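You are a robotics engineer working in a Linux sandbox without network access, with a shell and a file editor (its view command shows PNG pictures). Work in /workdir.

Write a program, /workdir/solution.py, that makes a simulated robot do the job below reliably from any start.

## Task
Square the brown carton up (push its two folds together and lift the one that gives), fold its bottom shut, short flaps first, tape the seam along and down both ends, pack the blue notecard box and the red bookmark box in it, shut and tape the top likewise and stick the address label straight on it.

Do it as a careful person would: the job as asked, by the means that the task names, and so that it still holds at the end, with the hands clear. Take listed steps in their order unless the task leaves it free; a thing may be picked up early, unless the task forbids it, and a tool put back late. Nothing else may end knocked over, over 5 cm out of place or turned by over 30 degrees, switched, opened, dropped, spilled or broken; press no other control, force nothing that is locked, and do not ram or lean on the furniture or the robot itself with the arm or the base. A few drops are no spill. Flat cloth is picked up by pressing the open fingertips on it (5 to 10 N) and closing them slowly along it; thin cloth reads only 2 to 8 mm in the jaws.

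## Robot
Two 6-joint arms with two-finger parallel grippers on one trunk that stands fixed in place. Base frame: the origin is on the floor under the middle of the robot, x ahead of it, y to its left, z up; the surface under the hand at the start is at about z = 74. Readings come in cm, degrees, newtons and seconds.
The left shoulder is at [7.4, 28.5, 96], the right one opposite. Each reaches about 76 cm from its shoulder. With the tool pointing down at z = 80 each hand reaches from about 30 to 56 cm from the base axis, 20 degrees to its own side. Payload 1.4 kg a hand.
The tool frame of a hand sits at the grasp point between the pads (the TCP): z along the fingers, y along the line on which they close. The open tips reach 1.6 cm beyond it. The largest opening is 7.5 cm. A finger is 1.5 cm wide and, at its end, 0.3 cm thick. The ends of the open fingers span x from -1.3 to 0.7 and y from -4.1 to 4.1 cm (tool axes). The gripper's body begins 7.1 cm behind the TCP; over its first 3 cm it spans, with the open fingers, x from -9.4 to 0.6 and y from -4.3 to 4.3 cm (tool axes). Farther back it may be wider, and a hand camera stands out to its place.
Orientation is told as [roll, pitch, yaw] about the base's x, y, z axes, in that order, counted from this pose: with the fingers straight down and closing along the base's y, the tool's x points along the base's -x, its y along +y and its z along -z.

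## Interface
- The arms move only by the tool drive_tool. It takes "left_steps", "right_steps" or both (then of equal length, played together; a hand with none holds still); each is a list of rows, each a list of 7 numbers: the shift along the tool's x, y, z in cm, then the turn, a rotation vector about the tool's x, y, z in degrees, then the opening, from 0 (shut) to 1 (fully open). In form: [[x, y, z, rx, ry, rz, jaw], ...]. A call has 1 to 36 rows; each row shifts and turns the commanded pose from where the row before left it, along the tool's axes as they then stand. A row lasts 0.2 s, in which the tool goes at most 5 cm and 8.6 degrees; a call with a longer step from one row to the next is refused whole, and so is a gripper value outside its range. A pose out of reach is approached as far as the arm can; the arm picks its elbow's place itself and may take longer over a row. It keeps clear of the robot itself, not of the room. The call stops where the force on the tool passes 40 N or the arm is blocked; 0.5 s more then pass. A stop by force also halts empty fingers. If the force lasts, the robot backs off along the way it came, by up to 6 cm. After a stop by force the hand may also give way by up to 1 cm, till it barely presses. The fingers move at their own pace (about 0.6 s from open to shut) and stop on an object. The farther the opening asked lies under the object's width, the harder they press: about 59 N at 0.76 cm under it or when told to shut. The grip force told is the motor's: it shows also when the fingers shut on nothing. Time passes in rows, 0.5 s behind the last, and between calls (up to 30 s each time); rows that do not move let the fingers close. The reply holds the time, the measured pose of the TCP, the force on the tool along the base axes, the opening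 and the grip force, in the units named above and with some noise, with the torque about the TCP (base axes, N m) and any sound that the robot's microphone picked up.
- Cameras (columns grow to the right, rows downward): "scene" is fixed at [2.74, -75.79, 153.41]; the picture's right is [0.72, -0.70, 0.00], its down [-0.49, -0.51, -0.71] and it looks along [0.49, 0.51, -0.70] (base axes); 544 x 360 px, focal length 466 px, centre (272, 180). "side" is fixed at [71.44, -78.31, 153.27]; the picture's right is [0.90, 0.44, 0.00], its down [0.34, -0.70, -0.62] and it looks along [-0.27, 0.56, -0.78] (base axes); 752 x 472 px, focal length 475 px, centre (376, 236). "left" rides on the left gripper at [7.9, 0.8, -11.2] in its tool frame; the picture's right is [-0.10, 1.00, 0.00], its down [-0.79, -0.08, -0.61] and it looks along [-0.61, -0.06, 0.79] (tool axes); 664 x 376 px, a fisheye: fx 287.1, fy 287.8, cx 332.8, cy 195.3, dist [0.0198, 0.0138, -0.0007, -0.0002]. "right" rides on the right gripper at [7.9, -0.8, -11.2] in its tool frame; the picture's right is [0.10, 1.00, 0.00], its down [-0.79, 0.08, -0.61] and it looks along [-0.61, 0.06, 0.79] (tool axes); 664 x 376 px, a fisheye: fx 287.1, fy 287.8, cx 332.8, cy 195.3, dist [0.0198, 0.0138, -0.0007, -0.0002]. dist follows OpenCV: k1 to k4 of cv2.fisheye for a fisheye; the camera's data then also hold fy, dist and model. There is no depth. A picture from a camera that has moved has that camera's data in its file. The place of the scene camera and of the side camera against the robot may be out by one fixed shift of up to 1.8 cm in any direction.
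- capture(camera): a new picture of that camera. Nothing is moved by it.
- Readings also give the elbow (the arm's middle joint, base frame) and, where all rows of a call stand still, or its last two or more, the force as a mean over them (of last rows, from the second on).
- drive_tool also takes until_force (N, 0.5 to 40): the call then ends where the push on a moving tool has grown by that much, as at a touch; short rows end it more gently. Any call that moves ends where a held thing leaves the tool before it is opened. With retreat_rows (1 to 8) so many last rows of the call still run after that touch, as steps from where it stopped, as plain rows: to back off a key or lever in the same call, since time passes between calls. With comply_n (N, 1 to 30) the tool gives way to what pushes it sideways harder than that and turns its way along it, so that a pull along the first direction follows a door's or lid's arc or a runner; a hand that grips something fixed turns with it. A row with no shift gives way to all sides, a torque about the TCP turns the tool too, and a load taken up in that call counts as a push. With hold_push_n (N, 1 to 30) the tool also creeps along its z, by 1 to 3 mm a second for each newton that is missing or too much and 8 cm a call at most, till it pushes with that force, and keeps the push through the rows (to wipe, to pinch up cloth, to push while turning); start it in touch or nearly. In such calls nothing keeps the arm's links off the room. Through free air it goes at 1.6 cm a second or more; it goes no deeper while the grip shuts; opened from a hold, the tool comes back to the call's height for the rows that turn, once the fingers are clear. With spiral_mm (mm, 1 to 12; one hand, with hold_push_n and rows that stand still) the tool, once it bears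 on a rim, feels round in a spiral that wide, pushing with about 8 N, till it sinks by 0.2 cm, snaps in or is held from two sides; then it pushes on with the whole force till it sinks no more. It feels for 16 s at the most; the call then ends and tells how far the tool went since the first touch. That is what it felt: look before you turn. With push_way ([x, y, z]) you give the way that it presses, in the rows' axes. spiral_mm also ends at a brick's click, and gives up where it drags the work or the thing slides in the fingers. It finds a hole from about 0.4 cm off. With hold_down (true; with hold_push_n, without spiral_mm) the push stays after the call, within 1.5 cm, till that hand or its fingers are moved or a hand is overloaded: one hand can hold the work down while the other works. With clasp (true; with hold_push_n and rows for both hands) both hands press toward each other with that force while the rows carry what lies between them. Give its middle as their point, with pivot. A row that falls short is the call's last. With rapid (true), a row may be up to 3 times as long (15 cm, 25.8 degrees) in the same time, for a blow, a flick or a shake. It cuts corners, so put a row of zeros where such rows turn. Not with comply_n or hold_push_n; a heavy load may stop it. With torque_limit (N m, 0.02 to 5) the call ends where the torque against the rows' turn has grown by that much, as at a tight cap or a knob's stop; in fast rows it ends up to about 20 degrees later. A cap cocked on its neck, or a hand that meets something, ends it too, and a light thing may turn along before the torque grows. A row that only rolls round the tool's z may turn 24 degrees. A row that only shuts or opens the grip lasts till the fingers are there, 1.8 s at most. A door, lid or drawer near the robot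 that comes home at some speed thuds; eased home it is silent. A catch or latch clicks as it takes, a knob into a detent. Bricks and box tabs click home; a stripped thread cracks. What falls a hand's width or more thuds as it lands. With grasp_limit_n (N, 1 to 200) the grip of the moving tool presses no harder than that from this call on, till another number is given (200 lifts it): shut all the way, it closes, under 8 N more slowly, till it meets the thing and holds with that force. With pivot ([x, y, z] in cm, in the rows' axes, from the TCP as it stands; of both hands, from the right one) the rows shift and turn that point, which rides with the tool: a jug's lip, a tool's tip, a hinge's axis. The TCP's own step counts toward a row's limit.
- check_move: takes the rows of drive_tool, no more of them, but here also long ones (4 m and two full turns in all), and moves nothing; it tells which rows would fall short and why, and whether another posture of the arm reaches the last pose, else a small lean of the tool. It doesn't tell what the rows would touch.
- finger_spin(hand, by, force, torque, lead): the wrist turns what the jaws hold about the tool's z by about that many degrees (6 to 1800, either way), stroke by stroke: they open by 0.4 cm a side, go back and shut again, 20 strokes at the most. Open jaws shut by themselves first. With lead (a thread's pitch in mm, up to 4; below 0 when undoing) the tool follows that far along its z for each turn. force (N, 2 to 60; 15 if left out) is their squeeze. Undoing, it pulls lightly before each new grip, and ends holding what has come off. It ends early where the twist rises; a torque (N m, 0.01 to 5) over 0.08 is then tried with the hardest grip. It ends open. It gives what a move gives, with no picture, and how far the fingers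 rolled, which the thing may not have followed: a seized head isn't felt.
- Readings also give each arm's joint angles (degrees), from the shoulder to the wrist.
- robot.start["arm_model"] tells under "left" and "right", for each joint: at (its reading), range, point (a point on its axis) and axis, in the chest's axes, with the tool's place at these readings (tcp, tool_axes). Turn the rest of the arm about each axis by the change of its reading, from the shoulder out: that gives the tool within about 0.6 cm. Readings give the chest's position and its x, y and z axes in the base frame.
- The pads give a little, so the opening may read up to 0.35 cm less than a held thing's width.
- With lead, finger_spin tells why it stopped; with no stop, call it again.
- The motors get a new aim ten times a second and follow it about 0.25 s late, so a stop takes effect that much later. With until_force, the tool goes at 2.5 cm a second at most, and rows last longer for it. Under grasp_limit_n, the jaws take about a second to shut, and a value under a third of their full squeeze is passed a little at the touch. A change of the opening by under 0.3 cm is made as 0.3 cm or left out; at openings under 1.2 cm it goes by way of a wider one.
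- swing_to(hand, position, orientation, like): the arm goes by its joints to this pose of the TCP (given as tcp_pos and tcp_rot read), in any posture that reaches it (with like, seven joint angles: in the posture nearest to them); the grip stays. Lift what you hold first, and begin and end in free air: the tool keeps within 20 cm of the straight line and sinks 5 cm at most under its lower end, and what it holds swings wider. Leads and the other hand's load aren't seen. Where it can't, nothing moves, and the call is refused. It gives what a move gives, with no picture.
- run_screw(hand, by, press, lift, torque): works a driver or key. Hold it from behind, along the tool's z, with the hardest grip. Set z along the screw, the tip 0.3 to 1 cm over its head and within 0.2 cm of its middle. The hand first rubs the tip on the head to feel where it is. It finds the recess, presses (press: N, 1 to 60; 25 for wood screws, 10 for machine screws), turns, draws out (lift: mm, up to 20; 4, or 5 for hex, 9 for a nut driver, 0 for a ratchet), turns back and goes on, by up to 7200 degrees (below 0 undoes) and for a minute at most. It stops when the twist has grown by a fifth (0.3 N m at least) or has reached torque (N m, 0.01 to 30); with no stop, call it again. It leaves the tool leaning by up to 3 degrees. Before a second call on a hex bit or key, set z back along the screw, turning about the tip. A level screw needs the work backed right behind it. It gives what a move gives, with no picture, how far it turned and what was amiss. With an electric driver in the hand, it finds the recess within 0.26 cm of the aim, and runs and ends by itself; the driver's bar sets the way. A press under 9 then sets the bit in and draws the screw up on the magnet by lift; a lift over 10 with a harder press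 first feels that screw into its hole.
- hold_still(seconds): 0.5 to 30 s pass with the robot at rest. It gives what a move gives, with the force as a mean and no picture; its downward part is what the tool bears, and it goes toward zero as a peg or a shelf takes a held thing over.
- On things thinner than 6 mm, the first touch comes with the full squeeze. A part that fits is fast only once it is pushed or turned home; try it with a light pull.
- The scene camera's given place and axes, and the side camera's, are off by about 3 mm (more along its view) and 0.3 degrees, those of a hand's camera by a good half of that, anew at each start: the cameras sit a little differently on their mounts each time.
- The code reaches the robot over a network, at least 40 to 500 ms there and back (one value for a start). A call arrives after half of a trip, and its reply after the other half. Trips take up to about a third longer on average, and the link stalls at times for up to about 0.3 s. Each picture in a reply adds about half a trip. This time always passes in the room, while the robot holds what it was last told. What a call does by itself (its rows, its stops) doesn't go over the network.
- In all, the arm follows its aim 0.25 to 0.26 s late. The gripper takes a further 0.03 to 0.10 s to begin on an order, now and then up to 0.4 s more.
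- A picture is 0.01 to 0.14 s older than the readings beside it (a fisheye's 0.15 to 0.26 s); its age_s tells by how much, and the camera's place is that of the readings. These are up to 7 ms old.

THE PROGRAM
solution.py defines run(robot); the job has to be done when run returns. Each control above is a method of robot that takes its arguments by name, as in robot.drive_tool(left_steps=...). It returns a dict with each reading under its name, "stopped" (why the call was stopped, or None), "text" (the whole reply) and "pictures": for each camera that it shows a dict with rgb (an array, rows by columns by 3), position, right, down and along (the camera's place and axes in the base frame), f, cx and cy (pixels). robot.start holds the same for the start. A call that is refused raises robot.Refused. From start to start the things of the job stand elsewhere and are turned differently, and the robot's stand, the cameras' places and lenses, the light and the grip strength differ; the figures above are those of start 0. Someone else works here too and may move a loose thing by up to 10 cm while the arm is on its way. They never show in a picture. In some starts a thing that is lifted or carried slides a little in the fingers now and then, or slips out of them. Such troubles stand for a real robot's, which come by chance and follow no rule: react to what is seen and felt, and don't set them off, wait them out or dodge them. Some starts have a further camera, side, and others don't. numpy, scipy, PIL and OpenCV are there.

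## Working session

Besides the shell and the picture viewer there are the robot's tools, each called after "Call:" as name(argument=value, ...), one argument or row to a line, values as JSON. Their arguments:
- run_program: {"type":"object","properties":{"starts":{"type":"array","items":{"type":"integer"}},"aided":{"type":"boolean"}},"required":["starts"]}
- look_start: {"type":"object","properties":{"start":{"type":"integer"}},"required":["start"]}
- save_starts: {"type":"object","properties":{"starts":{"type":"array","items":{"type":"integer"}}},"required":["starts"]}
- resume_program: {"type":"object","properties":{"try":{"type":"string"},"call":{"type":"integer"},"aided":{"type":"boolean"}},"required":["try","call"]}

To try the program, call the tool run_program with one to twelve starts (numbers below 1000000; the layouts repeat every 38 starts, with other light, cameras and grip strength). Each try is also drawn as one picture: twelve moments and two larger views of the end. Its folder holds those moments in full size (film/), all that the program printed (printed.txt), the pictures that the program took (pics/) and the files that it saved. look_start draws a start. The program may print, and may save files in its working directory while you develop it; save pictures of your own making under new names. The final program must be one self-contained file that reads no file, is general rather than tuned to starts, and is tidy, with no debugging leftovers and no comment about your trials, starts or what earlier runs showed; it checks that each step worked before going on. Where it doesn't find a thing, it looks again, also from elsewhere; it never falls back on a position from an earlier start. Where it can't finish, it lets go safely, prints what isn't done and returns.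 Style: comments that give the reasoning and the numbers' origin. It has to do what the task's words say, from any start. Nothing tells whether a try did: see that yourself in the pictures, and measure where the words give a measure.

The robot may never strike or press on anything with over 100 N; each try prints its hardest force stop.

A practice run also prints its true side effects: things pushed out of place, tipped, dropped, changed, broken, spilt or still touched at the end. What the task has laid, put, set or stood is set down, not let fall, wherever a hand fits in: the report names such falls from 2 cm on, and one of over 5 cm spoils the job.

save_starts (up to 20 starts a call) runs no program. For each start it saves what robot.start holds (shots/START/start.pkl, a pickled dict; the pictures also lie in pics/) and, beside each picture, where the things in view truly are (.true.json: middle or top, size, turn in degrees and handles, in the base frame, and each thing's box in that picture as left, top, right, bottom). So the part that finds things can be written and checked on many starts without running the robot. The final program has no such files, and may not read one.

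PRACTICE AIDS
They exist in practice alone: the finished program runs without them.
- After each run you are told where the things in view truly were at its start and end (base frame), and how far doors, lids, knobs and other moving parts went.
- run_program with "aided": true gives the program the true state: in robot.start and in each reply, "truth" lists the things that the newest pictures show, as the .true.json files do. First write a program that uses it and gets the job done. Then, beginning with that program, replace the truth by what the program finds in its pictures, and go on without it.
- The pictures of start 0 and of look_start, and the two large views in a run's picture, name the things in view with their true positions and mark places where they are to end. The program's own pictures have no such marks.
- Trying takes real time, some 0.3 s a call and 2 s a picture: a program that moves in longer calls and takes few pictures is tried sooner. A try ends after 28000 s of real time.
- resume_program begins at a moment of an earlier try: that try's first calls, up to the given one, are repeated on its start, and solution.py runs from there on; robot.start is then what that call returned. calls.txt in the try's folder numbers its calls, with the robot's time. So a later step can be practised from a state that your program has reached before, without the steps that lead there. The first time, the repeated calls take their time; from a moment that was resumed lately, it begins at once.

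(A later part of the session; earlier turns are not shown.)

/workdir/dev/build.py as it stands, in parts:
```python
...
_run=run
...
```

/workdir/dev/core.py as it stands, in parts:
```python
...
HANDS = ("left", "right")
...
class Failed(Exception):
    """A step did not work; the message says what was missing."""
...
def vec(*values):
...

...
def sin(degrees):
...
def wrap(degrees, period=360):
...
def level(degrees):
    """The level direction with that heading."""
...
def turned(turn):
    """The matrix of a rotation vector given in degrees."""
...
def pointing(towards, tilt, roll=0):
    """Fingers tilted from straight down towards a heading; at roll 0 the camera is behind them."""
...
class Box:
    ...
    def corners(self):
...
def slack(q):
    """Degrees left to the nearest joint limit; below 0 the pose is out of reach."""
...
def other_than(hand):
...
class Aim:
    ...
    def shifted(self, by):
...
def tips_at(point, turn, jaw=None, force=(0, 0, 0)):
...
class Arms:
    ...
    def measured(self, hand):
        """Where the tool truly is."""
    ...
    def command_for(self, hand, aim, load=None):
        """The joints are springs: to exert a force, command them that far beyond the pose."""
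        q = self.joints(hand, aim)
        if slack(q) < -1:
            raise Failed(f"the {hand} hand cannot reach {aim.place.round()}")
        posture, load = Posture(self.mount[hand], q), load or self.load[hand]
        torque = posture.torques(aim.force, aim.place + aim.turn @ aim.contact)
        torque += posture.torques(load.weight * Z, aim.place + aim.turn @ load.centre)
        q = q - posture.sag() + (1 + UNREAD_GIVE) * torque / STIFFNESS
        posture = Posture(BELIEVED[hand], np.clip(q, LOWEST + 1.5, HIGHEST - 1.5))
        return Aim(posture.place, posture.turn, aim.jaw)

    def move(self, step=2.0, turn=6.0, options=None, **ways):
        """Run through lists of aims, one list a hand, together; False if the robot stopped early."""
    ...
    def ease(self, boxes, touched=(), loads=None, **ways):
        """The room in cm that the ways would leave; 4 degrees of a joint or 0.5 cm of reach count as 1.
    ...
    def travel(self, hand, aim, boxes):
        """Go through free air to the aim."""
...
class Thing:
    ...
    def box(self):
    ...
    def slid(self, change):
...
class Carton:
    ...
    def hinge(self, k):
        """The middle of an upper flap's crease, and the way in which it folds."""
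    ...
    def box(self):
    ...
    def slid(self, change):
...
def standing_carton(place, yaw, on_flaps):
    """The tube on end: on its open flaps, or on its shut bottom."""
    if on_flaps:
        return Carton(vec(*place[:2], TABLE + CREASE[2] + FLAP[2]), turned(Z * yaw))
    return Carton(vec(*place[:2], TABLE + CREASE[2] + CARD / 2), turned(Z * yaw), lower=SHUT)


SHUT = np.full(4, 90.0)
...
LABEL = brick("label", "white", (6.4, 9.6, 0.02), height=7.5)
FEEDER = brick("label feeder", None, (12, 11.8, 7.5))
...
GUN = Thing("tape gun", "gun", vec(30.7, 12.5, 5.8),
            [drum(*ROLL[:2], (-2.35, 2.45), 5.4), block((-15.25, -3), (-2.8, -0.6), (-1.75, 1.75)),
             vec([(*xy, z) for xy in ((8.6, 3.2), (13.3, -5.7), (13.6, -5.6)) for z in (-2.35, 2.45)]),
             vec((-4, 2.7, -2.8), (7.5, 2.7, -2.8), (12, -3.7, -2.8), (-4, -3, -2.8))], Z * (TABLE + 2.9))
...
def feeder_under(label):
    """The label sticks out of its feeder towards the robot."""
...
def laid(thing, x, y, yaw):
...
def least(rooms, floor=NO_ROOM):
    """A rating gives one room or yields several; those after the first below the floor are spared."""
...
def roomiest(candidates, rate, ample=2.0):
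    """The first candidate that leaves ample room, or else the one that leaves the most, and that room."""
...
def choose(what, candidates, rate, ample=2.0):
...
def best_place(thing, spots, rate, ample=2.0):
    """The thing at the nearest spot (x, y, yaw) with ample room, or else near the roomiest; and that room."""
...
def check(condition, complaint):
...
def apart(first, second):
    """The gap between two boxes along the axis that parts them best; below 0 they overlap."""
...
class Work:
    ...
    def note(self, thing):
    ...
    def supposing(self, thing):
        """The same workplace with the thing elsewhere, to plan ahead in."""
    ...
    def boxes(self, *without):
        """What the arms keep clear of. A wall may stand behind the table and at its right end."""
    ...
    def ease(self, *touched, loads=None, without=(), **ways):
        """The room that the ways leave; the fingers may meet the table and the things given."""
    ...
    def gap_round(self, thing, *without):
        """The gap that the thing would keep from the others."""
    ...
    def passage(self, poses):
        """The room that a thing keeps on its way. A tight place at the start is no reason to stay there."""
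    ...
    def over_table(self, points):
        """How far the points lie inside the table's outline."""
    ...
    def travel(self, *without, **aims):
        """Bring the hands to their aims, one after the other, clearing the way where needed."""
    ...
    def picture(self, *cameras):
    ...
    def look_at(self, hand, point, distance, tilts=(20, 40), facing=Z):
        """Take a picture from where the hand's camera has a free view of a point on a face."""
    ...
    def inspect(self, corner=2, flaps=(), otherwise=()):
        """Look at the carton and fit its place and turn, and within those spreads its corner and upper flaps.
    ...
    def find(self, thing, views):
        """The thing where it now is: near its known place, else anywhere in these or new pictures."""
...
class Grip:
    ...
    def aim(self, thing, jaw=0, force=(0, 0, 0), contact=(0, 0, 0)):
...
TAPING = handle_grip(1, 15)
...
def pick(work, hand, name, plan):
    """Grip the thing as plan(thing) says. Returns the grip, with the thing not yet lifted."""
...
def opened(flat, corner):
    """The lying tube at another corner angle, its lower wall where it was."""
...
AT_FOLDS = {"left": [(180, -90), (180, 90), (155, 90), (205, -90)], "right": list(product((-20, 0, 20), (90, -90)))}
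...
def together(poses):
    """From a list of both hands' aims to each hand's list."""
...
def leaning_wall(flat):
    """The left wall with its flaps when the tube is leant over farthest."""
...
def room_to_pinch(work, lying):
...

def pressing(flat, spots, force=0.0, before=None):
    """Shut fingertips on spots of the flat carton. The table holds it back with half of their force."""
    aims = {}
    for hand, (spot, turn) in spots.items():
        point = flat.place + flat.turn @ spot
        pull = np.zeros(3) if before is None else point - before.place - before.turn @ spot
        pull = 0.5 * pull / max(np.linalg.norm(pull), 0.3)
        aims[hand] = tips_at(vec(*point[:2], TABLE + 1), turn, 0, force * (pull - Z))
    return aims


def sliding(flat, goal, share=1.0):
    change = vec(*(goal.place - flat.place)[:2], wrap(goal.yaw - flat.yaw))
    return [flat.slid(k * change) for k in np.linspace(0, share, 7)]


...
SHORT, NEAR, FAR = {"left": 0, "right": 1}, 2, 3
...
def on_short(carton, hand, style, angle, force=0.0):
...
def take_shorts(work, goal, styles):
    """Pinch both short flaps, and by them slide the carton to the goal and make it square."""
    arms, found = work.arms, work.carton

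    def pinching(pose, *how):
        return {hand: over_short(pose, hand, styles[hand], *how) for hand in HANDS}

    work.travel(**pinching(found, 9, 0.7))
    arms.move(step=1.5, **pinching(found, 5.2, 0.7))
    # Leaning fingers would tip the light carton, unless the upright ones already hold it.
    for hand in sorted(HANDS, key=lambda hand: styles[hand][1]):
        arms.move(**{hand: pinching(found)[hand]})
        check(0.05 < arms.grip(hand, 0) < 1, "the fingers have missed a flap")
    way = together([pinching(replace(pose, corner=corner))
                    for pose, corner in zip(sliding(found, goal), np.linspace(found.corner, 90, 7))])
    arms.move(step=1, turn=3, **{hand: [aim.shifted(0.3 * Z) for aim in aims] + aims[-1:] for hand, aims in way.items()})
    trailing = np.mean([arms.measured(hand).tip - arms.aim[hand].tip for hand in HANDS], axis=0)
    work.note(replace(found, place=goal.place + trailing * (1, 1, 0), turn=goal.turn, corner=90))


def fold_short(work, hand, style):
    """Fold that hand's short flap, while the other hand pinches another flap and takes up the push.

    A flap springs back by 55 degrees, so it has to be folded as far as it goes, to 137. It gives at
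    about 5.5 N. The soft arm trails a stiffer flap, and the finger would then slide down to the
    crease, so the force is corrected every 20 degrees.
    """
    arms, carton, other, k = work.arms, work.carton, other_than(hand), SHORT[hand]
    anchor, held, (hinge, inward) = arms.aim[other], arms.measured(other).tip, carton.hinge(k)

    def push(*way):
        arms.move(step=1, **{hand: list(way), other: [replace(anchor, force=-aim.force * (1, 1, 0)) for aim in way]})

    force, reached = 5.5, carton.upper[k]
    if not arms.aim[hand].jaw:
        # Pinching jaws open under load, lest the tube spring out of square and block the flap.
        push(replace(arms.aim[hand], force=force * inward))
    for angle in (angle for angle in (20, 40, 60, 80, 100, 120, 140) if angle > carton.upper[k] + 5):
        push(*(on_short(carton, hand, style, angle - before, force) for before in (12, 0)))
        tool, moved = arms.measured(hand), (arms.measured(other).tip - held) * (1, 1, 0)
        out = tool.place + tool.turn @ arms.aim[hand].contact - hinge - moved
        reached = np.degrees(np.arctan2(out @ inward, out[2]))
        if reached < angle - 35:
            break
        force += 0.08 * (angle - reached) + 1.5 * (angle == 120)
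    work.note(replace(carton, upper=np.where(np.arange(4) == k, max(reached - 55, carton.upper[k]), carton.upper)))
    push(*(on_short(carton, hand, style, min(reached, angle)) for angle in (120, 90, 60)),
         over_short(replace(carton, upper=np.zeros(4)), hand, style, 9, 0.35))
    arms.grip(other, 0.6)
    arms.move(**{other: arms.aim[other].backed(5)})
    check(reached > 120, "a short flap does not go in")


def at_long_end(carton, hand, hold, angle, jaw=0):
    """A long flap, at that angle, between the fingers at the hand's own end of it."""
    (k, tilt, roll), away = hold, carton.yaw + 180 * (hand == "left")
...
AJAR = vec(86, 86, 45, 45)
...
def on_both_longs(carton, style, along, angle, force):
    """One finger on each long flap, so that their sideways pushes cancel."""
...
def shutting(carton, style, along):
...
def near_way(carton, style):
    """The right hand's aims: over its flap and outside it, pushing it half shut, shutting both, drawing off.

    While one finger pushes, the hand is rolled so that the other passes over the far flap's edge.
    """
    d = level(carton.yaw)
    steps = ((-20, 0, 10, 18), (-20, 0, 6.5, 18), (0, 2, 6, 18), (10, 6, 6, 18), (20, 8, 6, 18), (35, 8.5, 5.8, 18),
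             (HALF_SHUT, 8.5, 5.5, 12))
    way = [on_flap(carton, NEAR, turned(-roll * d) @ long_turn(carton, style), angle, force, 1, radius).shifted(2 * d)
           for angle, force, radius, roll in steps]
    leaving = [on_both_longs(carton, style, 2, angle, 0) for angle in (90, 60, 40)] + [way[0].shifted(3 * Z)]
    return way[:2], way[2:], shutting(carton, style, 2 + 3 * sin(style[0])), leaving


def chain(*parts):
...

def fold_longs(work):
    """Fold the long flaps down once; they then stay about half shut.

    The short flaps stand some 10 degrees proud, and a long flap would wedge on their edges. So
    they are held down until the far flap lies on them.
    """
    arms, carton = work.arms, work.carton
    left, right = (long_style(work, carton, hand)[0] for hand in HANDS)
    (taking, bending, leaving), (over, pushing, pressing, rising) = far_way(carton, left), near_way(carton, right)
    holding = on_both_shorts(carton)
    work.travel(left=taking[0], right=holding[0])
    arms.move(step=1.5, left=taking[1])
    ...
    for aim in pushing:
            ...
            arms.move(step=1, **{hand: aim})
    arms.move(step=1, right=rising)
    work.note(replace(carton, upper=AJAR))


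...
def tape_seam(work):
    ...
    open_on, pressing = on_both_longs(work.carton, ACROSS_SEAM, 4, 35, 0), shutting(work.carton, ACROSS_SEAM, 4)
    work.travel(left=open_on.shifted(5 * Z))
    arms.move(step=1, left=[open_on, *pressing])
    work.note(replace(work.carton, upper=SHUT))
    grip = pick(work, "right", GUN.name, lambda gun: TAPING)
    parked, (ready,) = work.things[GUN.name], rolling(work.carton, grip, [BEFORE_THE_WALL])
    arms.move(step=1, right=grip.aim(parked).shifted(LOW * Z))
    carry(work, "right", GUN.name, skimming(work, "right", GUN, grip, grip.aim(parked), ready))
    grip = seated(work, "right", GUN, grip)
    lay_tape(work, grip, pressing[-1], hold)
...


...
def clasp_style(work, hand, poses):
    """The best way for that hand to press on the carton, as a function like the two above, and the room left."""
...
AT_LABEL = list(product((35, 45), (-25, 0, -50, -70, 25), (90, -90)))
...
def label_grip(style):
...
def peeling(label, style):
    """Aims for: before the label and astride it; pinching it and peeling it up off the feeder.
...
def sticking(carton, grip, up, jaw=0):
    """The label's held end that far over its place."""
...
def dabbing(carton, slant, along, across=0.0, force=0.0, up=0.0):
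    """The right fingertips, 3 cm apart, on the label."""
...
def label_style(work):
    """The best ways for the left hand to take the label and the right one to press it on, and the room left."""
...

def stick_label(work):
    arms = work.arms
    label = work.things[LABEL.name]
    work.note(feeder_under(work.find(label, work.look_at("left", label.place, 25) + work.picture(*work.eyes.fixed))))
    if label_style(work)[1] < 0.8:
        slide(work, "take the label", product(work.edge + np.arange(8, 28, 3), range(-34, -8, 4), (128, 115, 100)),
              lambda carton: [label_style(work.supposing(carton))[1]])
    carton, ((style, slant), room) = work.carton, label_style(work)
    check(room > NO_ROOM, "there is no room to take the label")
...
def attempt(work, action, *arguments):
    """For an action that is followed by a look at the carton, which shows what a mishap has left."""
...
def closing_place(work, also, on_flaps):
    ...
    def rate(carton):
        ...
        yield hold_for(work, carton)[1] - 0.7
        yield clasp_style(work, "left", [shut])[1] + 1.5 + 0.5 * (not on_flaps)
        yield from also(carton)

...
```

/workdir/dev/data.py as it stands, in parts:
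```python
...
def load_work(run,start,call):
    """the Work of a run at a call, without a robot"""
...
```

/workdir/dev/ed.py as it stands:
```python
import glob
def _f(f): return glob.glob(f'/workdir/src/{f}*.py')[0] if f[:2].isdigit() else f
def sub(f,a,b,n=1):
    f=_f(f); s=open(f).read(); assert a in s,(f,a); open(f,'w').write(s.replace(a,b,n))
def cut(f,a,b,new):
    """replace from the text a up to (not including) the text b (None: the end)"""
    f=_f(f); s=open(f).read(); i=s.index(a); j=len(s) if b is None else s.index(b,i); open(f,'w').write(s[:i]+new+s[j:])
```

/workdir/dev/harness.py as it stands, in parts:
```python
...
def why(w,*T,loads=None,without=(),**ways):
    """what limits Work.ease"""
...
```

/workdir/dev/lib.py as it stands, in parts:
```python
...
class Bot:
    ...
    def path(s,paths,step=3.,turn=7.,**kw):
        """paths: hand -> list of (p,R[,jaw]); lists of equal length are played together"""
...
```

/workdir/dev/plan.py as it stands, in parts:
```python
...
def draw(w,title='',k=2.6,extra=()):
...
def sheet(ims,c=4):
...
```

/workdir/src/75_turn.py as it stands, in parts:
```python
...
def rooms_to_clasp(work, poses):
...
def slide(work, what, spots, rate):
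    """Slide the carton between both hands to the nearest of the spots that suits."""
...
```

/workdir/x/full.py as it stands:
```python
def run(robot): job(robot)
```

```bash
cd /workdir; PYTHONPATH=dev python3 - <<'E'
from ed import *
sub('70','''    work.travel(left=open_on.shifted(5 * Z))
    arms.move(step=1, left=[open_on, *pressing])
    work.note(replace(work.carton, upper=SHUT))
    grip = pick(work, "right", GUN.name, lambda gun: TAPING)
''','''    grip = pick(work, "right", GUN.name, lambda gun: TAPING)
    work.travel(left=open_on.shifted(5 * Z))
    arms.move(step=1, left=[open_on, *pressing])
    work.note(replace(work.carton, upper=SHUT))
''')
E
python3 dev/build.py x/full.py; cat > /tmp/a.py <<'E'
import sys; sys.path.insert(0,'/workdir/dev')
from plan import *
w=load_work(97,67,960); c=w.carton; L=w.things['label']; print(L.place,L.yaw,label_style(w))
for st in AT_LABEL:
    print(st,why(w,w.things[FEEDER.name],L,left=chain(*peeling(L,st))),'|',why(w,c,left=[sticking(c,label_grip(st),up) for up in (12,2)],right=dabbing(c,-20,-3)))
for h in HANDS: print(h,clasp_style(w,h,[c,c]))
sheet([draw(w,'67',5)],1)
E
python3 /tmp/a.py
```

```text
[51.42 -4.39 81.5 ] 120.35111196357431 (((45, -50, 90), -20), np.float64(-1.136544113834112))
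(35, -25, 90) lb27-carton@0:-2.1 lb22~label@2:9.0 | rJ6=-112@0:1.6 twin@0:2.6
(35, -25, -90) lJ6=-148@0:-7.5 lb30-carton@0:-0.6 | rJ6=-112@0:1.6 lb19~carton@1:2.5
(35, 0, 90) lb27-carton@0:-2.5 lJ3=14@0:-0.3 | rJ6=-112@0:1.6 twin@0:2.4
(35, 0, -90) lJ6=-176@1:-14.5 lb31-carton@0:-2.8 | rJ6=-112@0:1.6 twin@0:2.6
(35, -50, 90) lb27-carton@1:-1.3 lb9-trunk@0:6.5 | rJ6=-112@0:1.6 twin@0:2.6
(35, -50, -90) lJ6=-128@0:-2.5 lb30-carton@0:1.1 | lb19-label@1:0.1 lb21~carton@1:0.8
(35, -70, 90) lb27-carton@1:-0.1 lJ4=-83@0:1.3 | lb17-label f@1:-0.1 lJ6=116@0:0.4
(35, -70, -90) lJ6=-124@1:-1.4 lb32-carton@1:2.5 | lJ3=14@0:-0.3 lb21~carton@1:-0.0
(35, 25, 90) lJ4=116@5:-6.9 lb10-carton@0:-2.0 | rJ6=-112@0:1.6 twin@0:2.2
(35, 25, -90) lJ6=154@5:-9.0 lb23-carton@1:-0.5 | rJ6=-112@0:1.6 twin@0:2.5
(45, -25, 90) lb25-carton@0:-1.3 lb22~label@1:9.3 | rJ6=-112@0:1.6 twin@0:2.6
(45, -25, -90) lJ6=-154@0:-8.9 lb30-carton@0:-1.0 | rJ6=-112@0:1.6 lb19~carton@1:2.5
(45, 0, 90) lb27-carton@0:-2.1 lJ3=14@0:-0.3 | rJ6=-112@0:1.6 twin@0:2.4
(45, 0, -90) lJ6=-180@0:-15.6 lb31-carton@0:-2.8 | rJ6=-112@0:1.6 twin@0:2.6
(45, -50, 90) lb27-carton@1:-1.1 lb22~label@2:8.0 | rJ6=-112@0:1.6 twin@0:2.6
(45, -50, -90) lJ6=-137@0:-4.6 lb30-carton@0:0.8 | lb19-label@1:0.1 lb21~carton@1:0.8
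(45, -70, 90) lb27-carton@1:-0.1 lJ4=-76@0:2.9 | lb17-label f@1:-0.1 lJ6=116@0:0.4
(45, -70, -90) lJ6=-132@1:-3.6 lb32-carton@1:2.3 | lJ3=14@0:-0.3 lb21~carton@1:-0.0
(45, 25, 90) lJ4=112@5:-6.1 lb18-carton@2:-1.4 | rJ6=-112@0:1.6 twin@0:2.2
(45, 25, -90) lJ6=164@5:-11.5 lb23-carton@1:0.1 | rJ6=-112@0:1.6 twin@0:2.5
left (functools.partial(<function clasping at 0x7f08654f2480>, hand='left', style=(30, 0, 90)), np.float64(2.0743693129188148))
right (functools.partial(<function clasping at 0x7f08654f2480>, hand='right', style=(50, 60, 270)), np.float64(-2.118655461975107))
```

View /workdir/v/a.png

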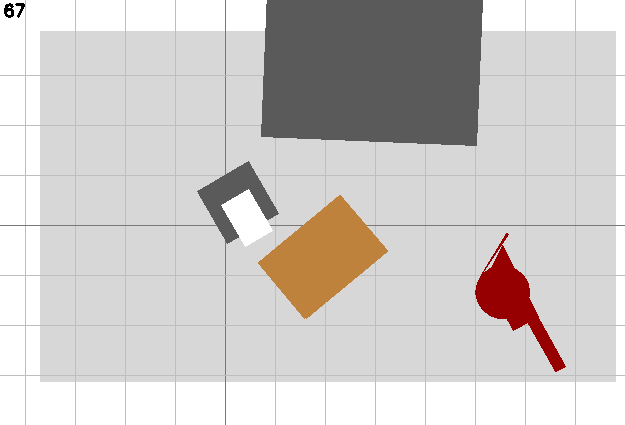

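```bash
cd /workdir; PYTHONPATH=dev python3 - <<'E'
from ed import *
sub('10','''        if slack(q) < -1:
            raise Failed(f"the {hand} hand cannot reach {aim.place.round()}")
        posture, load''','''        # A joint that stops a few degrees short does less harm than a move that is given up halfway.
        if slack(q) < -7:
            raise Failed(f"the {hand} hand cannot reach {aim.place.round()}")
        posture, load''')
cut('60','def pressing(flat','def sliding(','''def pressing(carton, spots, force=0.0, before=None):
    """Shut fingertips on spots on top of the carton. The table holds it back with half of their force."""
    aims, top = {}, carton.box().corners()[:, 2].max() - 0.2
    for hand, (spot, turn) in spots.items():
        point = carton.place + carton.turn @ spot
        pull = np.zeros(3) if before is None else point - before.place - before.turn @ spot
        pull = 0.5 * pull / max(np.linalg.norm(pull), 0.3)
        aims[hand] = tips_at(vec(*point[:2], top), turn, 0, force * (pull - Z))
    return aims


''')
cut('60','def sliding(flat',None,'''def sliding(carton, goal, share=1.0):
    change = vec(*(goal.place - carton.place)[:2], wrap(goal.yaw - carton.yaw))
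    return [carton.slid(k * change) for k in np.linspace(0, share, 7)]


def drags(carton, goal):
    """Ways to drag the carton towards the goal: one hand can only shift it, two can also turn it.

    The pads' rubber touches only while the fingers tilt by 30 degrees at most.
    """
    single = [(sliding(carton, goal), {"right": (np.zeros(3), pointing(20, tilt))}) for tilt in (10, 30)]
    double, inside = [], np.abs(carton.box().half - 2.8)
    for share, far, across in product((1, 0.6, 0.3), (13, 9), (90, 115, 65, 140)):
        way = sliding(carton, goal, share)
        spot = np.clip(far * level(across) @ way[3].turn, -inside, inside)
        double.append((way, {"left": (spot, pointing(-50, 30)), "right": (-spot, pointing(35, 20))}))
    if abs(wrap(goal.yaw - carton.yaw)) < 1:
        return single + double
    return double + drags(carton, laid(carton, *goal.place[:2], carton.yaw))[:2]


def drag(work, goal):
    """Drag the flat or the shut carton towards the goal."""
    arms, carton = work.arms, work.carton

    def rate(choice):
        yield work.passage(choice[0]) + 1
        yield work.ease(carton, **together([pressing(pose, choice[1]) for pose in choice[0]]))

    way, spots = choose("drag the carton", drags(carton, goal), rate)
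    work.travel(**{hand: aim.shifted(5 * Z) for hand, aim in pressing(carton, spots).items()})
    # Slowly, as the arms are stiff along their fingers and the carton may not lie quite flat.
    check(arms.move(step=0.6, **together([pressing(carton, spots, force) for force in (0, 6)])),
          "the carton does not lie flat")
    arms.move(step=1, **together([pressing(pose, spots, 6, before) for before, pose in zip(way, way[1:])]))
    # Friction holds the soft arms back by a centimetre or two, which is added to their aims.
    arms.move(step=1, **{hand: arms.aim[hand].shifted((arms.aim[hand].tip - arms.measured(hand).tip) * (1, 1, 0))
                         for hand in spots})
    arms.move(**{hand: [aim, aim.shifted(6 * Z)] for hand, aim in pressing(way[-1], spots).items()})
    work.note(way[-1])


def bring_flat(work):
    """Drag the flat carton to where both hands can square it up and one can then raise it."""
    def rooms_at(flat):
        tube = opened(flat, 80)
        yield work.gap_round(flat) + 1
        yield min(apart(leaning_wall(flat), box) for box in work.boxes("table", "carton")) + 0.5
        yield work.over_table(flat.place) - 3
        for hand in HANDS:
            yield roomiest(AT_FOLDS[hand], partial(ease_at_fold, work, flat, hand), ample=3)[1]
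        # A tube that lies too near the trunk to be raised can still be slid off between both hands.
        yield max(room_to_pinch(work, tube) + 1, min(1.5, least(rooms_to_clasp(work, [tube, tube]))))

    def rate(goal):
        yield work.passage(sliding(flat, goal)) + 1
        yield from rooms_at(goal)

    for drags_left in range(5, -1, -1):
        flat = work.find(work.carton, work.look_at("right", work.carton.place, 38) + work.picture(*work.eyes.fixed))
        now = least(rooms_at(flat))
        if now > 0.3 * drags_left or not drags_left:
            return
        spots = product(work.edge + np.arange(6, 30, 2.5), range(-34, -8, 3), (*range(60, 125, 10), flat.yaw))
        goal, room = best_place(flat, spots, rate, ample=3)
        if now > room - 0.8:
            return
        drag(work, goal)
''')
sub('80','''def stick_label(work):
    arms = work.arms
    label = work.things[LABEL.name]
    work.note(feeder_under(work.find(label, work.look_at("left", label.place, 25) + work.picture(*work.eyes.fixed))))
    if label_style(work)[1] < 0.8:
        slide(work, "take the label", product(work.edge + np.arange(8, 28, 3), range(-34, -8, 4), (128, 115, 100)),
              lambda carton: [label_style(work.supposing(carton))[1]])
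''','''def clear_feeder(work):
    """Drag the carton, where needed, to where the label can be taken and brought to it."""
    def rate(goal):
        yield work.over_table(goal.box().corners()) + 2
        yield work.passage(sliding(work.carton, goal))
        yield label_style(work.supposing(goal))[1]

    for enough in (0.8, 0.4, 0):
        if (now := label_style(work)[1]) > enough:
            return
        spots = product(work.edge + np.arange(8, 28, 3), range(-34, -8, 4), (work.carton.yaw, 115, 100))
        goal, room = best_place(work.carton, spots, rate)
        if room > now + 0.4:
            attempt(work, drag, goal)
            work.inspect()


def stick_label(work):
    arms = work.arms
    label = work.things[LABEL.name]
    work.note(feeder_under(work.find(label, work.look_at("left", label.place, 25) + work.picture(*work.eyes.fixed))))
    clear_feeder(work)
''')
sub('90','''        yield clasp_style(work, "left", [shut])[1] + 1.5 + 0.5 * (not on_flaps)
''','''        if on_flaps:
            yield from (clasp_style(work, hand, [shut])[1] + 1.5 for hand in HANDS)
''')
sub('90','''    fold_longs(work)
    check(work.inspect(flaps=(2, 2, 6, 6)).upper[2:].min() > 25, "a long flap has sprung back")''','''    attempt(work, fold_longs)
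    folded = [replace(work.carton, upper=AJAR * (1, 1, *which)) for which in ((1, 1), (1, 0), (0, 1))]
    check(work.inspect(flaps=(2, 2, 6, 6), otherwise=folded).upper[2:].min() > 25, "a long flap has sprung back")''')
sub('65','''    arms.move(step=1, right=rising)
    work.note(replace(carton, upper=AJAR))
''','''    arms.move(step=1, right=rising)
''')
sub('65','''    leaving = [on_both_longs(carton, style, 2, angle, 0) for angle in (90, 60, 40)] + [way[0].shifted(3 * Z)]
    return way[:2], way[2:], shutting(carton, style, 2 + 3 * sin(style[0])), leaving''','''    leaving = [on_both_longs(carton, style, 2, angle, 0) for angle in (90, 60, 40)]
    return way[:2], way[2:], shutting(carton, style, 2 + 3 * sin(style[0])), leaving + [leaving[-1].shifted(5 * Z)]''')
sub('65','''    way = together([pinching(replace(pose, corner=corner))
                    for pose, corner in zip(sliding(found, goal), np.linspace(found.corner, 90, 7))])''','''    # The creases pull the tube back against the soft hands, by a sixth of the way that it has come.
    way = together([pinching(replace(pose, corner=corner)) for pose, corner
                    in zip(sliding(found, goal), np.linspace(found.corner, 90 - (found.corner - 90) / 6, 7))])''')
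E
grep -n "def slide" -A14 src/75_turn.py | head -5; grep -n "slide(" src/*.py
```

```text
80:def slide(work, what, spots, rate):
81-    """Slide the carton between both hands to the nearest of the spots that suits."""
82-    def rooms_at(place):
83-        yield work.over_table(place.box().corners()) + 3
84-        yield work.gap_round(place) + 1
src/60_square.py:147:        slide(work, "raise the carton", product(work.edge + np.arange(9, 28, 2), range(-28, -2, 3), range(70, 120, 10)),
src/75_turn.py:80:def slide(work, what, spots, rate):
src/75_turn.py:101:            slide(work, "tip the carton over", product(work.edge + np.arange(9, 28, 3), range(-22, 0, 4), (95, 85, 105)), rate)
```

```bash
cd /workdir; PYTHONPATH=dev python3 - <<'E'
from ed import *
cut('65','''    arms, carton, other, k = work.arms''','''    work.note(replace(carton, upper=np.where''','''    arms, carton, other, k = work.arms, work.carton, other_than(hand), SHORT[hand]
    pinch, held, (hinge, inward) = arms.aim[other], arms.measured(other).tip, carton.hinge(k)

    def push(*way, twist=0):
        turn = turned(Z * twist) @ pinch.turn
        arms.move(step=1, **{hand: list(way), other: [tips_at(pinch.tip, turn, 0, -aim.force * (1, 1, 0)) for aim in way]})

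    def fold(start, twist, force=5.5):
        for angle in (angle for angle in range(20, 141, 20) if angle > start + 5):
            push(*(on_short(carton, hand, style, angle - before, force) for before in (12, 0)), twist=twist)
            tool, moved = arms.measured(hand), (arms.measured(other).tip - held) * (1, 1, 0)
            out = tool.place + tool.turn @ arms.aim[hand].contact - hinge - moved
            felt = np.degrees(np.arctan2(out @ inward, out[2]))
            if felt < angle - 35:
                break
            force += 0.08 * (angle - felt) + 1.5 * (angle == 120)
        return felt

    if not arms.aim[hand].jaw:
        # Pinching jaws open under load, lest the tube spring out of square and block the flap.
        push(replace(arms.aim[hand], force=5.5 * inward))
    reached = fold(carton.upper[k], 0)
    # In a tube 3 degrees out of square, the flap's corner lands on a wall. Twisting the other hand shears it.
    for twist in (4, -4):
        if reached < 120:
            push(on_short(carton, hand, style, min(reached, 65), 2))
            reached = fold(min(reached, 65), twist)
''')
E
python3 dev/build.py x/full.py; cat > /tmp/a.py <<'E'
import sys; sys.path.insert(0,'/workdir/dev')
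from plan import *
for s,n in ((67,960),(67,596),(67,276),(38,237),(51,193),(45,230),(50,219)):
    w=load_work(97,s,n); c=replace(w.carton,upper=SHUT); print(s,c.place.round(),round(c.yaw),end=' ')
    for h in HANDS:
        f,r=clasp_style(w,h,[c,c]); print(h,round(r,1),why(w,without=['carton'],**{h:[f(c),f(c,off=2.5)]}),why(w,c,**{h:f(c)}),end=' | ')
    print()
E
python3 /tmp/a.py
```

```text
67 [ 44. -20.  79.] 129 left 2.1 lb17-trunk@1:2.1 lJ6=-94@1:6.0 lb17-trunk@0:3.7 lJ6=-94@0:6.0 | right -2.1 rb17-tape gu@1:-2.1 rJ4=83@1:1.1 rb17-tape gu@0:0.3 rJ4=76@0:3.1 | 
67 [ 39. -15.  86.] 125 left 5.4 lb17-trunk@1:5.4 lJ6=-91@0:6.6 lb17-trunk@0:5.6 lJ6=-91@0:6.6 | right 3.2 rb10-tape gu@1:3.2 rJ4=64@1:6.1 rb10-tape gu@0:4.1 rJ5=62@0:6.5 | 
67 [ 41. -20.  86.] 126 left 5.9 lb17-trunk@1:5.9 lJ6=-93@1:6.4 lJ6=-93@0:6.4 lb17-trunk@0:6.5 | right 2.2 rJ4=79@1:2.2 rb10-tape gu@1:2.6 rb10-tape gu@0:2.7 rJ4=73@0:3.8 | 
38 [ 36. -17.  86.] 138 left 2.5 lJ6=-108@1:2.5 lb23-trunk@1:2.6 lJ6=-107@0:2.8 lb23-trunk@0:4.1 | right -5.3 rJ4=89@1:-0.3 rb10-tape gu@1:5.7 rJ4=84@0:1.0 rb23~carton@0:7.1 | 
51 [ 37. -22.  86.] 131 left 4.3 lJ6=-101@1:4.3 lb23-trunk@1:4.5 lJ6=-100@0:4.4 lb17-trunk@0:5.4 | right 0.0 rJ4=88@1:0.0 rb10-tape gu@1:2.4 rJ4=83@0:1.3 rb10-tape gu@0:3.6 | 
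45 [ 38. -18.  86.] 129 left 5.4 lb17-trunk@0:5.4 lJ6=-94@1:6.1 lb17-trunk@0:5.4 lJ6=-93@0:6.2 | right 2.2 rb10-tape gu@1:2.2 rJ4=72@1:4.1 rb10-tape gu@0:2.3 rJ4=66@0:5.4 | 
50 [ 46. -11.  86.] 129 left 3.4 lb17-trunk@1:3.4 lJ3=145@1:7.5 lb17-trunk@0:4.6 lb22~carton@0:7.6 | right 5.3 rJ6=97@0:5.3 rb10-tape gu@1:7.2 rJ6=97@0:5.3 rb23~carton@0:7.1 | 
```

```bash
cd /workdir; sed -n '/^def fold_short(/,/^def at_long_end/p' src/65_flaps.py; sed -n '/^def closing_place/,/^def erect/p' src/90_job.py; cat dev/all.sh
```

```text
def fold_short(work, hand, style):
    """Fold that hand's short flap, while the other hand pinches another flap and takes up the push.

    A flap springs back by 55 degrees, so it has to be folded as far as it goes, to 137. It gives at
    about 5.5 N. The soft arm trails a stiffer flap, and the finger would then slide down to the
    crease, so the force is corrected every 20 degrees.
    """
    arms, carton, other, k = work.arms, work.carton, other_than(hand), SHORT[hand]
    pinch, held, (hinge, inward) = arms.aim[other], arms.measured(other).tip, carton.hinge(k)

    def push(*way, twist=0):
        turn = turned(Z * twist) @ pinch.turn
        arms.move(step=1, **{hand: list(way), other: [tips_at(pinch.tip, turn, 0, -aim.force * (1, 1, 0)) for aim in way]})

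    def fold(start, twist, force=5.5):
        for angle in (angle for angle in range(20, 141, 20) if angle > start + 5):
            push(*(on_short(carton, hand, style, angle - before, force) for before in (12, 0)), twist=twist)
            tool, moved = arms.measured(hand), (arms.measured(other).tip - held) * (1, 1, 0)
            out = tool.place + tool.turn @ arms.aim[hand].contact - hinge - moved
            felt = np.degrees(np.arctan2(out @ inward, out[2]))
            if felt < angle - 35:
                break
            force += 0.08 * (angle - felt) + 1.5 * (angle == 120)
        return felt

    if not arms.aim[hand].jaw:
        # Pinching jaws open under load, lest the tube spring out of square and block the flap.
        push(replace(arms.aim[hand], force=5.5 * inward))
    reached = fold(carton.upper[k], 0)
    # In a tube 3 degrees out of square, the flap's corner lands on a wall. Twisting the other hand shears it.
    for twist in (4, -4):
        if reached < 120:
            push(on_short(carton, hand, style, min(reached, 65), 2))
            reached = fold(min(reached, 65), twist)
    work.note(replace(carton, upper=np.where(np.arange(4) == k, max(reached - 55, carton.upper[k]), carton.upper)))
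    push(*(on_short(carton, hand, style, min(reached, angle)) for angle in (120, 90, 60)),
         over_short(replace(carton, upper=np.zeros(4)), hand, style, 9, 0.35))
    arms.grip(other, 0.6)
    arms.move(**{other: arms.aim[other].backed(5)})
    check(reached > 120, "a short flap does not go in")


def at_long_end(carton, hand, hold, angle, jaw=0):
def closing_place(work, also, on_flaps):
    """A place for the standing carton at which it can be folded and taped."""
    def rate(carton):
        shut, gun = replace(carton, upper=SHUT), {"right": TAPING.load(GUN)}
        yield 2 * work.over_table(carton.box().corners()) + 2
        yield work.gap_round(carton, GUN.name)
        yield work.ease(shut, without=[GUN.name], loads=gun, right=rolling(carton, TAPING, TAPE_RUN))
        yield work.ease(shut, right=on_both_shorts(carton)) + 1
        yield from (short_style(work, hand, carton, carton)[1] for hand in HANDS)
        yield from (long_style(work, carton, hand)[1] + 0.5 * (hand == "right") for hand in HANDS)
        yield hold_for(work, carton)[1] - 0.7
        if on_flaps:
            yield from (clasp_style(work, hand, [shut])[1] + 1.5 for hand in HANDS)
        yield from also(carton)

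    spots = product(work.edge + np.arange(9, 30, 2), range(-26, -3, 2), (130, 124, 135))
    return choose_place("close the carton", standing_carton((41 if on_flaps else 44, -17), 130, on_flaps), spots, rate)


def erect(work, place_for):
cd /workdir
python3 dev/mock.py $(seq 0 2 37) > /tmp/m0.txt & python3 dev/mock.py $(seq 1 2 37) > /tmp/m1.txt; wait
sort -n /tmp/m0.txt /tmp/m1.txt | sed -E 's/ [0-9]+r [0-9]+p//; s/take the @[-0-9,]+=0.4#5\/[0-9]+s/LS/' | awk 'NF>4' | cut -c1-300
```

```bash
cd /workdir; python3 dev/build.py x/full.py; timeout 570 python3 dev/mock.py 0 29 2>&1 | cut -c1-900; grep -n "def \|print" dev/mock.py | head -40
```

```text
0 ok 394c 4030r 145p 42s close the@38,-23,118=1.6#11/10s
29 ok 386c 4005r 139p 43s raise the@36,-21,80=1.3#4/1s close the@35,-23,118=1.8#11/13s
8:    def __init__(s,n):
11:    def resume(s,r,command):
13:    def rep(s):
17:    def swing_to(s,**k): return s.rep()
18:    def drive_tool(s,left_steps=None,right_steps=None,**kw):
30:    def hold_still(s,seconds): return s.rep()
35:    def survey(w):
41:    def picture(s,*c): m.pics+=len(c); return []
44:    def spy(what,c,rate,*a,**k):
49:    def spy2(thing,spots,rate,*a,**k):
65:    print(n,res,f'{m.n}c {m.rows}r {m.pics}p {time.time()-t:.0f}s',*notes,*say)
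```

```bash
cd /workdir; sed -i 's/range(-26, -3, 2), (130, 124, 135))/range(-26, -3, 2), (130, 124, 118, 135))/' src/90_job.py; python3 dev/build.py x/full.py; sed -n 40,70p dev/mock.py; bash dev/all.sh > /tmp/all.txt 2>&1; cat /tmp/all.txt
```

```text
        w.note(G['feeder_under'](w.things['label'])); w.note(G['lying_carton'](L['carton'][:2],L['carton'][2],G['FLAT'])); w.rest('left','right')
    def picture(s,*c): m.pics+=len(c); return []
    G["STEPS"]=(("survey",survey),)+G["STEPS"][1:]; W.picture=picture; W.fit=lambda s,t,*a,**k:t; W.match=lambda *a:1; G["best_fit"]=lambda s,shape,spread:shape(0*spread); G["bare_share"]=lambda *a:0; G["lies_inside"]=lambda w,g:True; G["survey"]=survey; check=G['check']; choose=G['choose']; notes=[]
    G['check']=lambda ok,why: check(ok,why) if 'no room' in why else None
    def spy(what,c,rate,*a,**k):
        t=time.time(); r=choose(what,c,rate,*a,**k); e=G['least'](rate(r))
        if e<min(1.,k.get('ample',9)) or time.time()-t>8: notes.append(f'{what[:9]}={e:.1f}/{time.time()-t:.0f}s')
        return r
    bp=G['best_place']
    def spy2(thing,spots,rate,*a,**k):
        t=time.time(); r,e=bp(thing,spots,rate,*a,**k); f=sys._getframe(1); who=f.f_locals.get('what',f.f_code.co_name)[:9]
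        if e<1.5 or time.time()-t>8 or '-v' in sys.argv:
            rs=[]
            for x in rate(r):
                rs.append(x)
                if x<=-1: break
            notes.append(f'{who}@{r.place[0]:.0f},{r.place[1]:.0f},{r.yaw:.0f}={e:.1f}#{np.argmin(rs)}/{time.time()-t:.0f}s')
        return r,e
    G['best_place']=spy2
    G['choose']=spy; G['MOCK']=True; t=time.time(); out=io.StringIO(); res='ok'
    with contextlib.redirect_stdout(sys.stdout if '-v' in sys.argv else out):
        try: G['run'](m)
        except Exception as e: res=f'{type(e).__name__} {e} @'+'>'.join(f'{f.name}:{f.lineno}' for f in traceback.extract_tb(e.__traceback__)[1:] if 'solution' in f.filename)
    pickle.dump(G['state'](G['W']),open(f'/tmp/mock/last{n}.pkl','wb')) if 'W' in G else None
    say=[l for l in out.getvalue().splitlines() if l.startswith(('Not done','Trying','Looking','>'))]
    print(n,res,f'{m.n}c {m.rows}r {m.pics}p {time.time()-t:.0f}s',*notes,*say)
Still running in the background as job /tmp/bash_jobs.1000/9985f30554ae (pid 3711).
```

```bash
cat /tmp/all.txt; ls /tmp/bash_jobs.1000/9985f30554ae; cat /tmp/bash_jobs.1000/9985f30554ae/rc
```

```text
0 ok 393c 52s close the@39,-22,118=1.5#11/17s
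2 ok 344c 27s close the@43,-22,124=2.3#8/9s
3 ok 359c 29s close the@43,-22,124=2.1#8/8s
5 ok 360c 47s close the@45,-19,121=0.4#0/13s close the@47,-16,130=2.0#8/16s
6 ok 359c 35s close the@42,-12,130=1.9#8/22s
7 ok 363c 56s close the@40,-18,124=1.7#12/35s > #17 carry blue by travel 0.5 lb36-label f@7:0.5 lb36-label@4:2.0
9 ok 367c 37s close the@42,-12,130=1.9#8/20s
10 ok 357c 36s close the@42,-12,130=1.9#8/19s
11 ok 358c 36s close the@42,-12,130=1.9#8/21s
12 ok 360c 34s close the@45,-19,121=0.4#0/14s
13 ok 387c 30s bring_fla@40,-24,100=1.3#0/2s close the@45,-19,121=0.4#0/5s pack the @39,-5,94=0.9#2/0s close the@46,-18,130=1.0#0/4s > #17 carry blue by travel 0.3 lb39-label f@8:0.3 lb39-label@6:0.5
14 ok 360c 35s close the@42,-12,130=1.9#8/22s
15 ok 356c 35s close the@42,-12,130=1.9#8/21s
18 ok 357c 40s close the@42,-12,130=1.9#8/22s > #17 carry blue by travel 0.2 lb38-label f@9:0.2 lb38-label@7:1.3
19 ok 360c 35s close the@42,-12,130=1.9#8/22s
20 ok 376c 35s close the@42,-12,130=1.9#8/20s
21 ok 352c 32s close the@45,-19,121=0.4#0/13s
23 ok 360c 37s close the@42,-12,130=1.9#8/21s
24 ok 369c 32s close the@45,-19,121=0.4#0/13s
25 ok 370c 44s close the@45,-19,121=0.4#0/13s close the@47,-10,135=1.8#8/14s > #27 carry blue by travel -0.1 lb36-label f@7:-0.1 lb36-label@5:0.7
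29 ok 382c 47s raise the@36,-21,80=1.3#4/1s close the@34,-24,118=2.0#11/16s tip the c@37,-14,95=1.3#8/6s
30 ok 367c 34s close the@42,-12,130=1.9#8/22s
31 ok 370c 32s close the@45,-19,121=0.4#0/13s
32 ok 359c 26s bring_fla@40,-18,100=0.8#1/3s bring_fla@40,-18,100=0.8#1/2s close the@45,-19,121=0.4#0/5s pack the @39,-4,91=1.4#0/0s close the@47,-17,130=1.2#9/4s
33 ok 356c 38s close the@42,-12,130=1.9#8/21s
34 ok 359c 41s close the@42,-12,130=1.9#8/21s
35 ok 356c 35s close the@42,-12,130=1.9#8/18s
pid
rc
stderr
stdout
waiter
0
```

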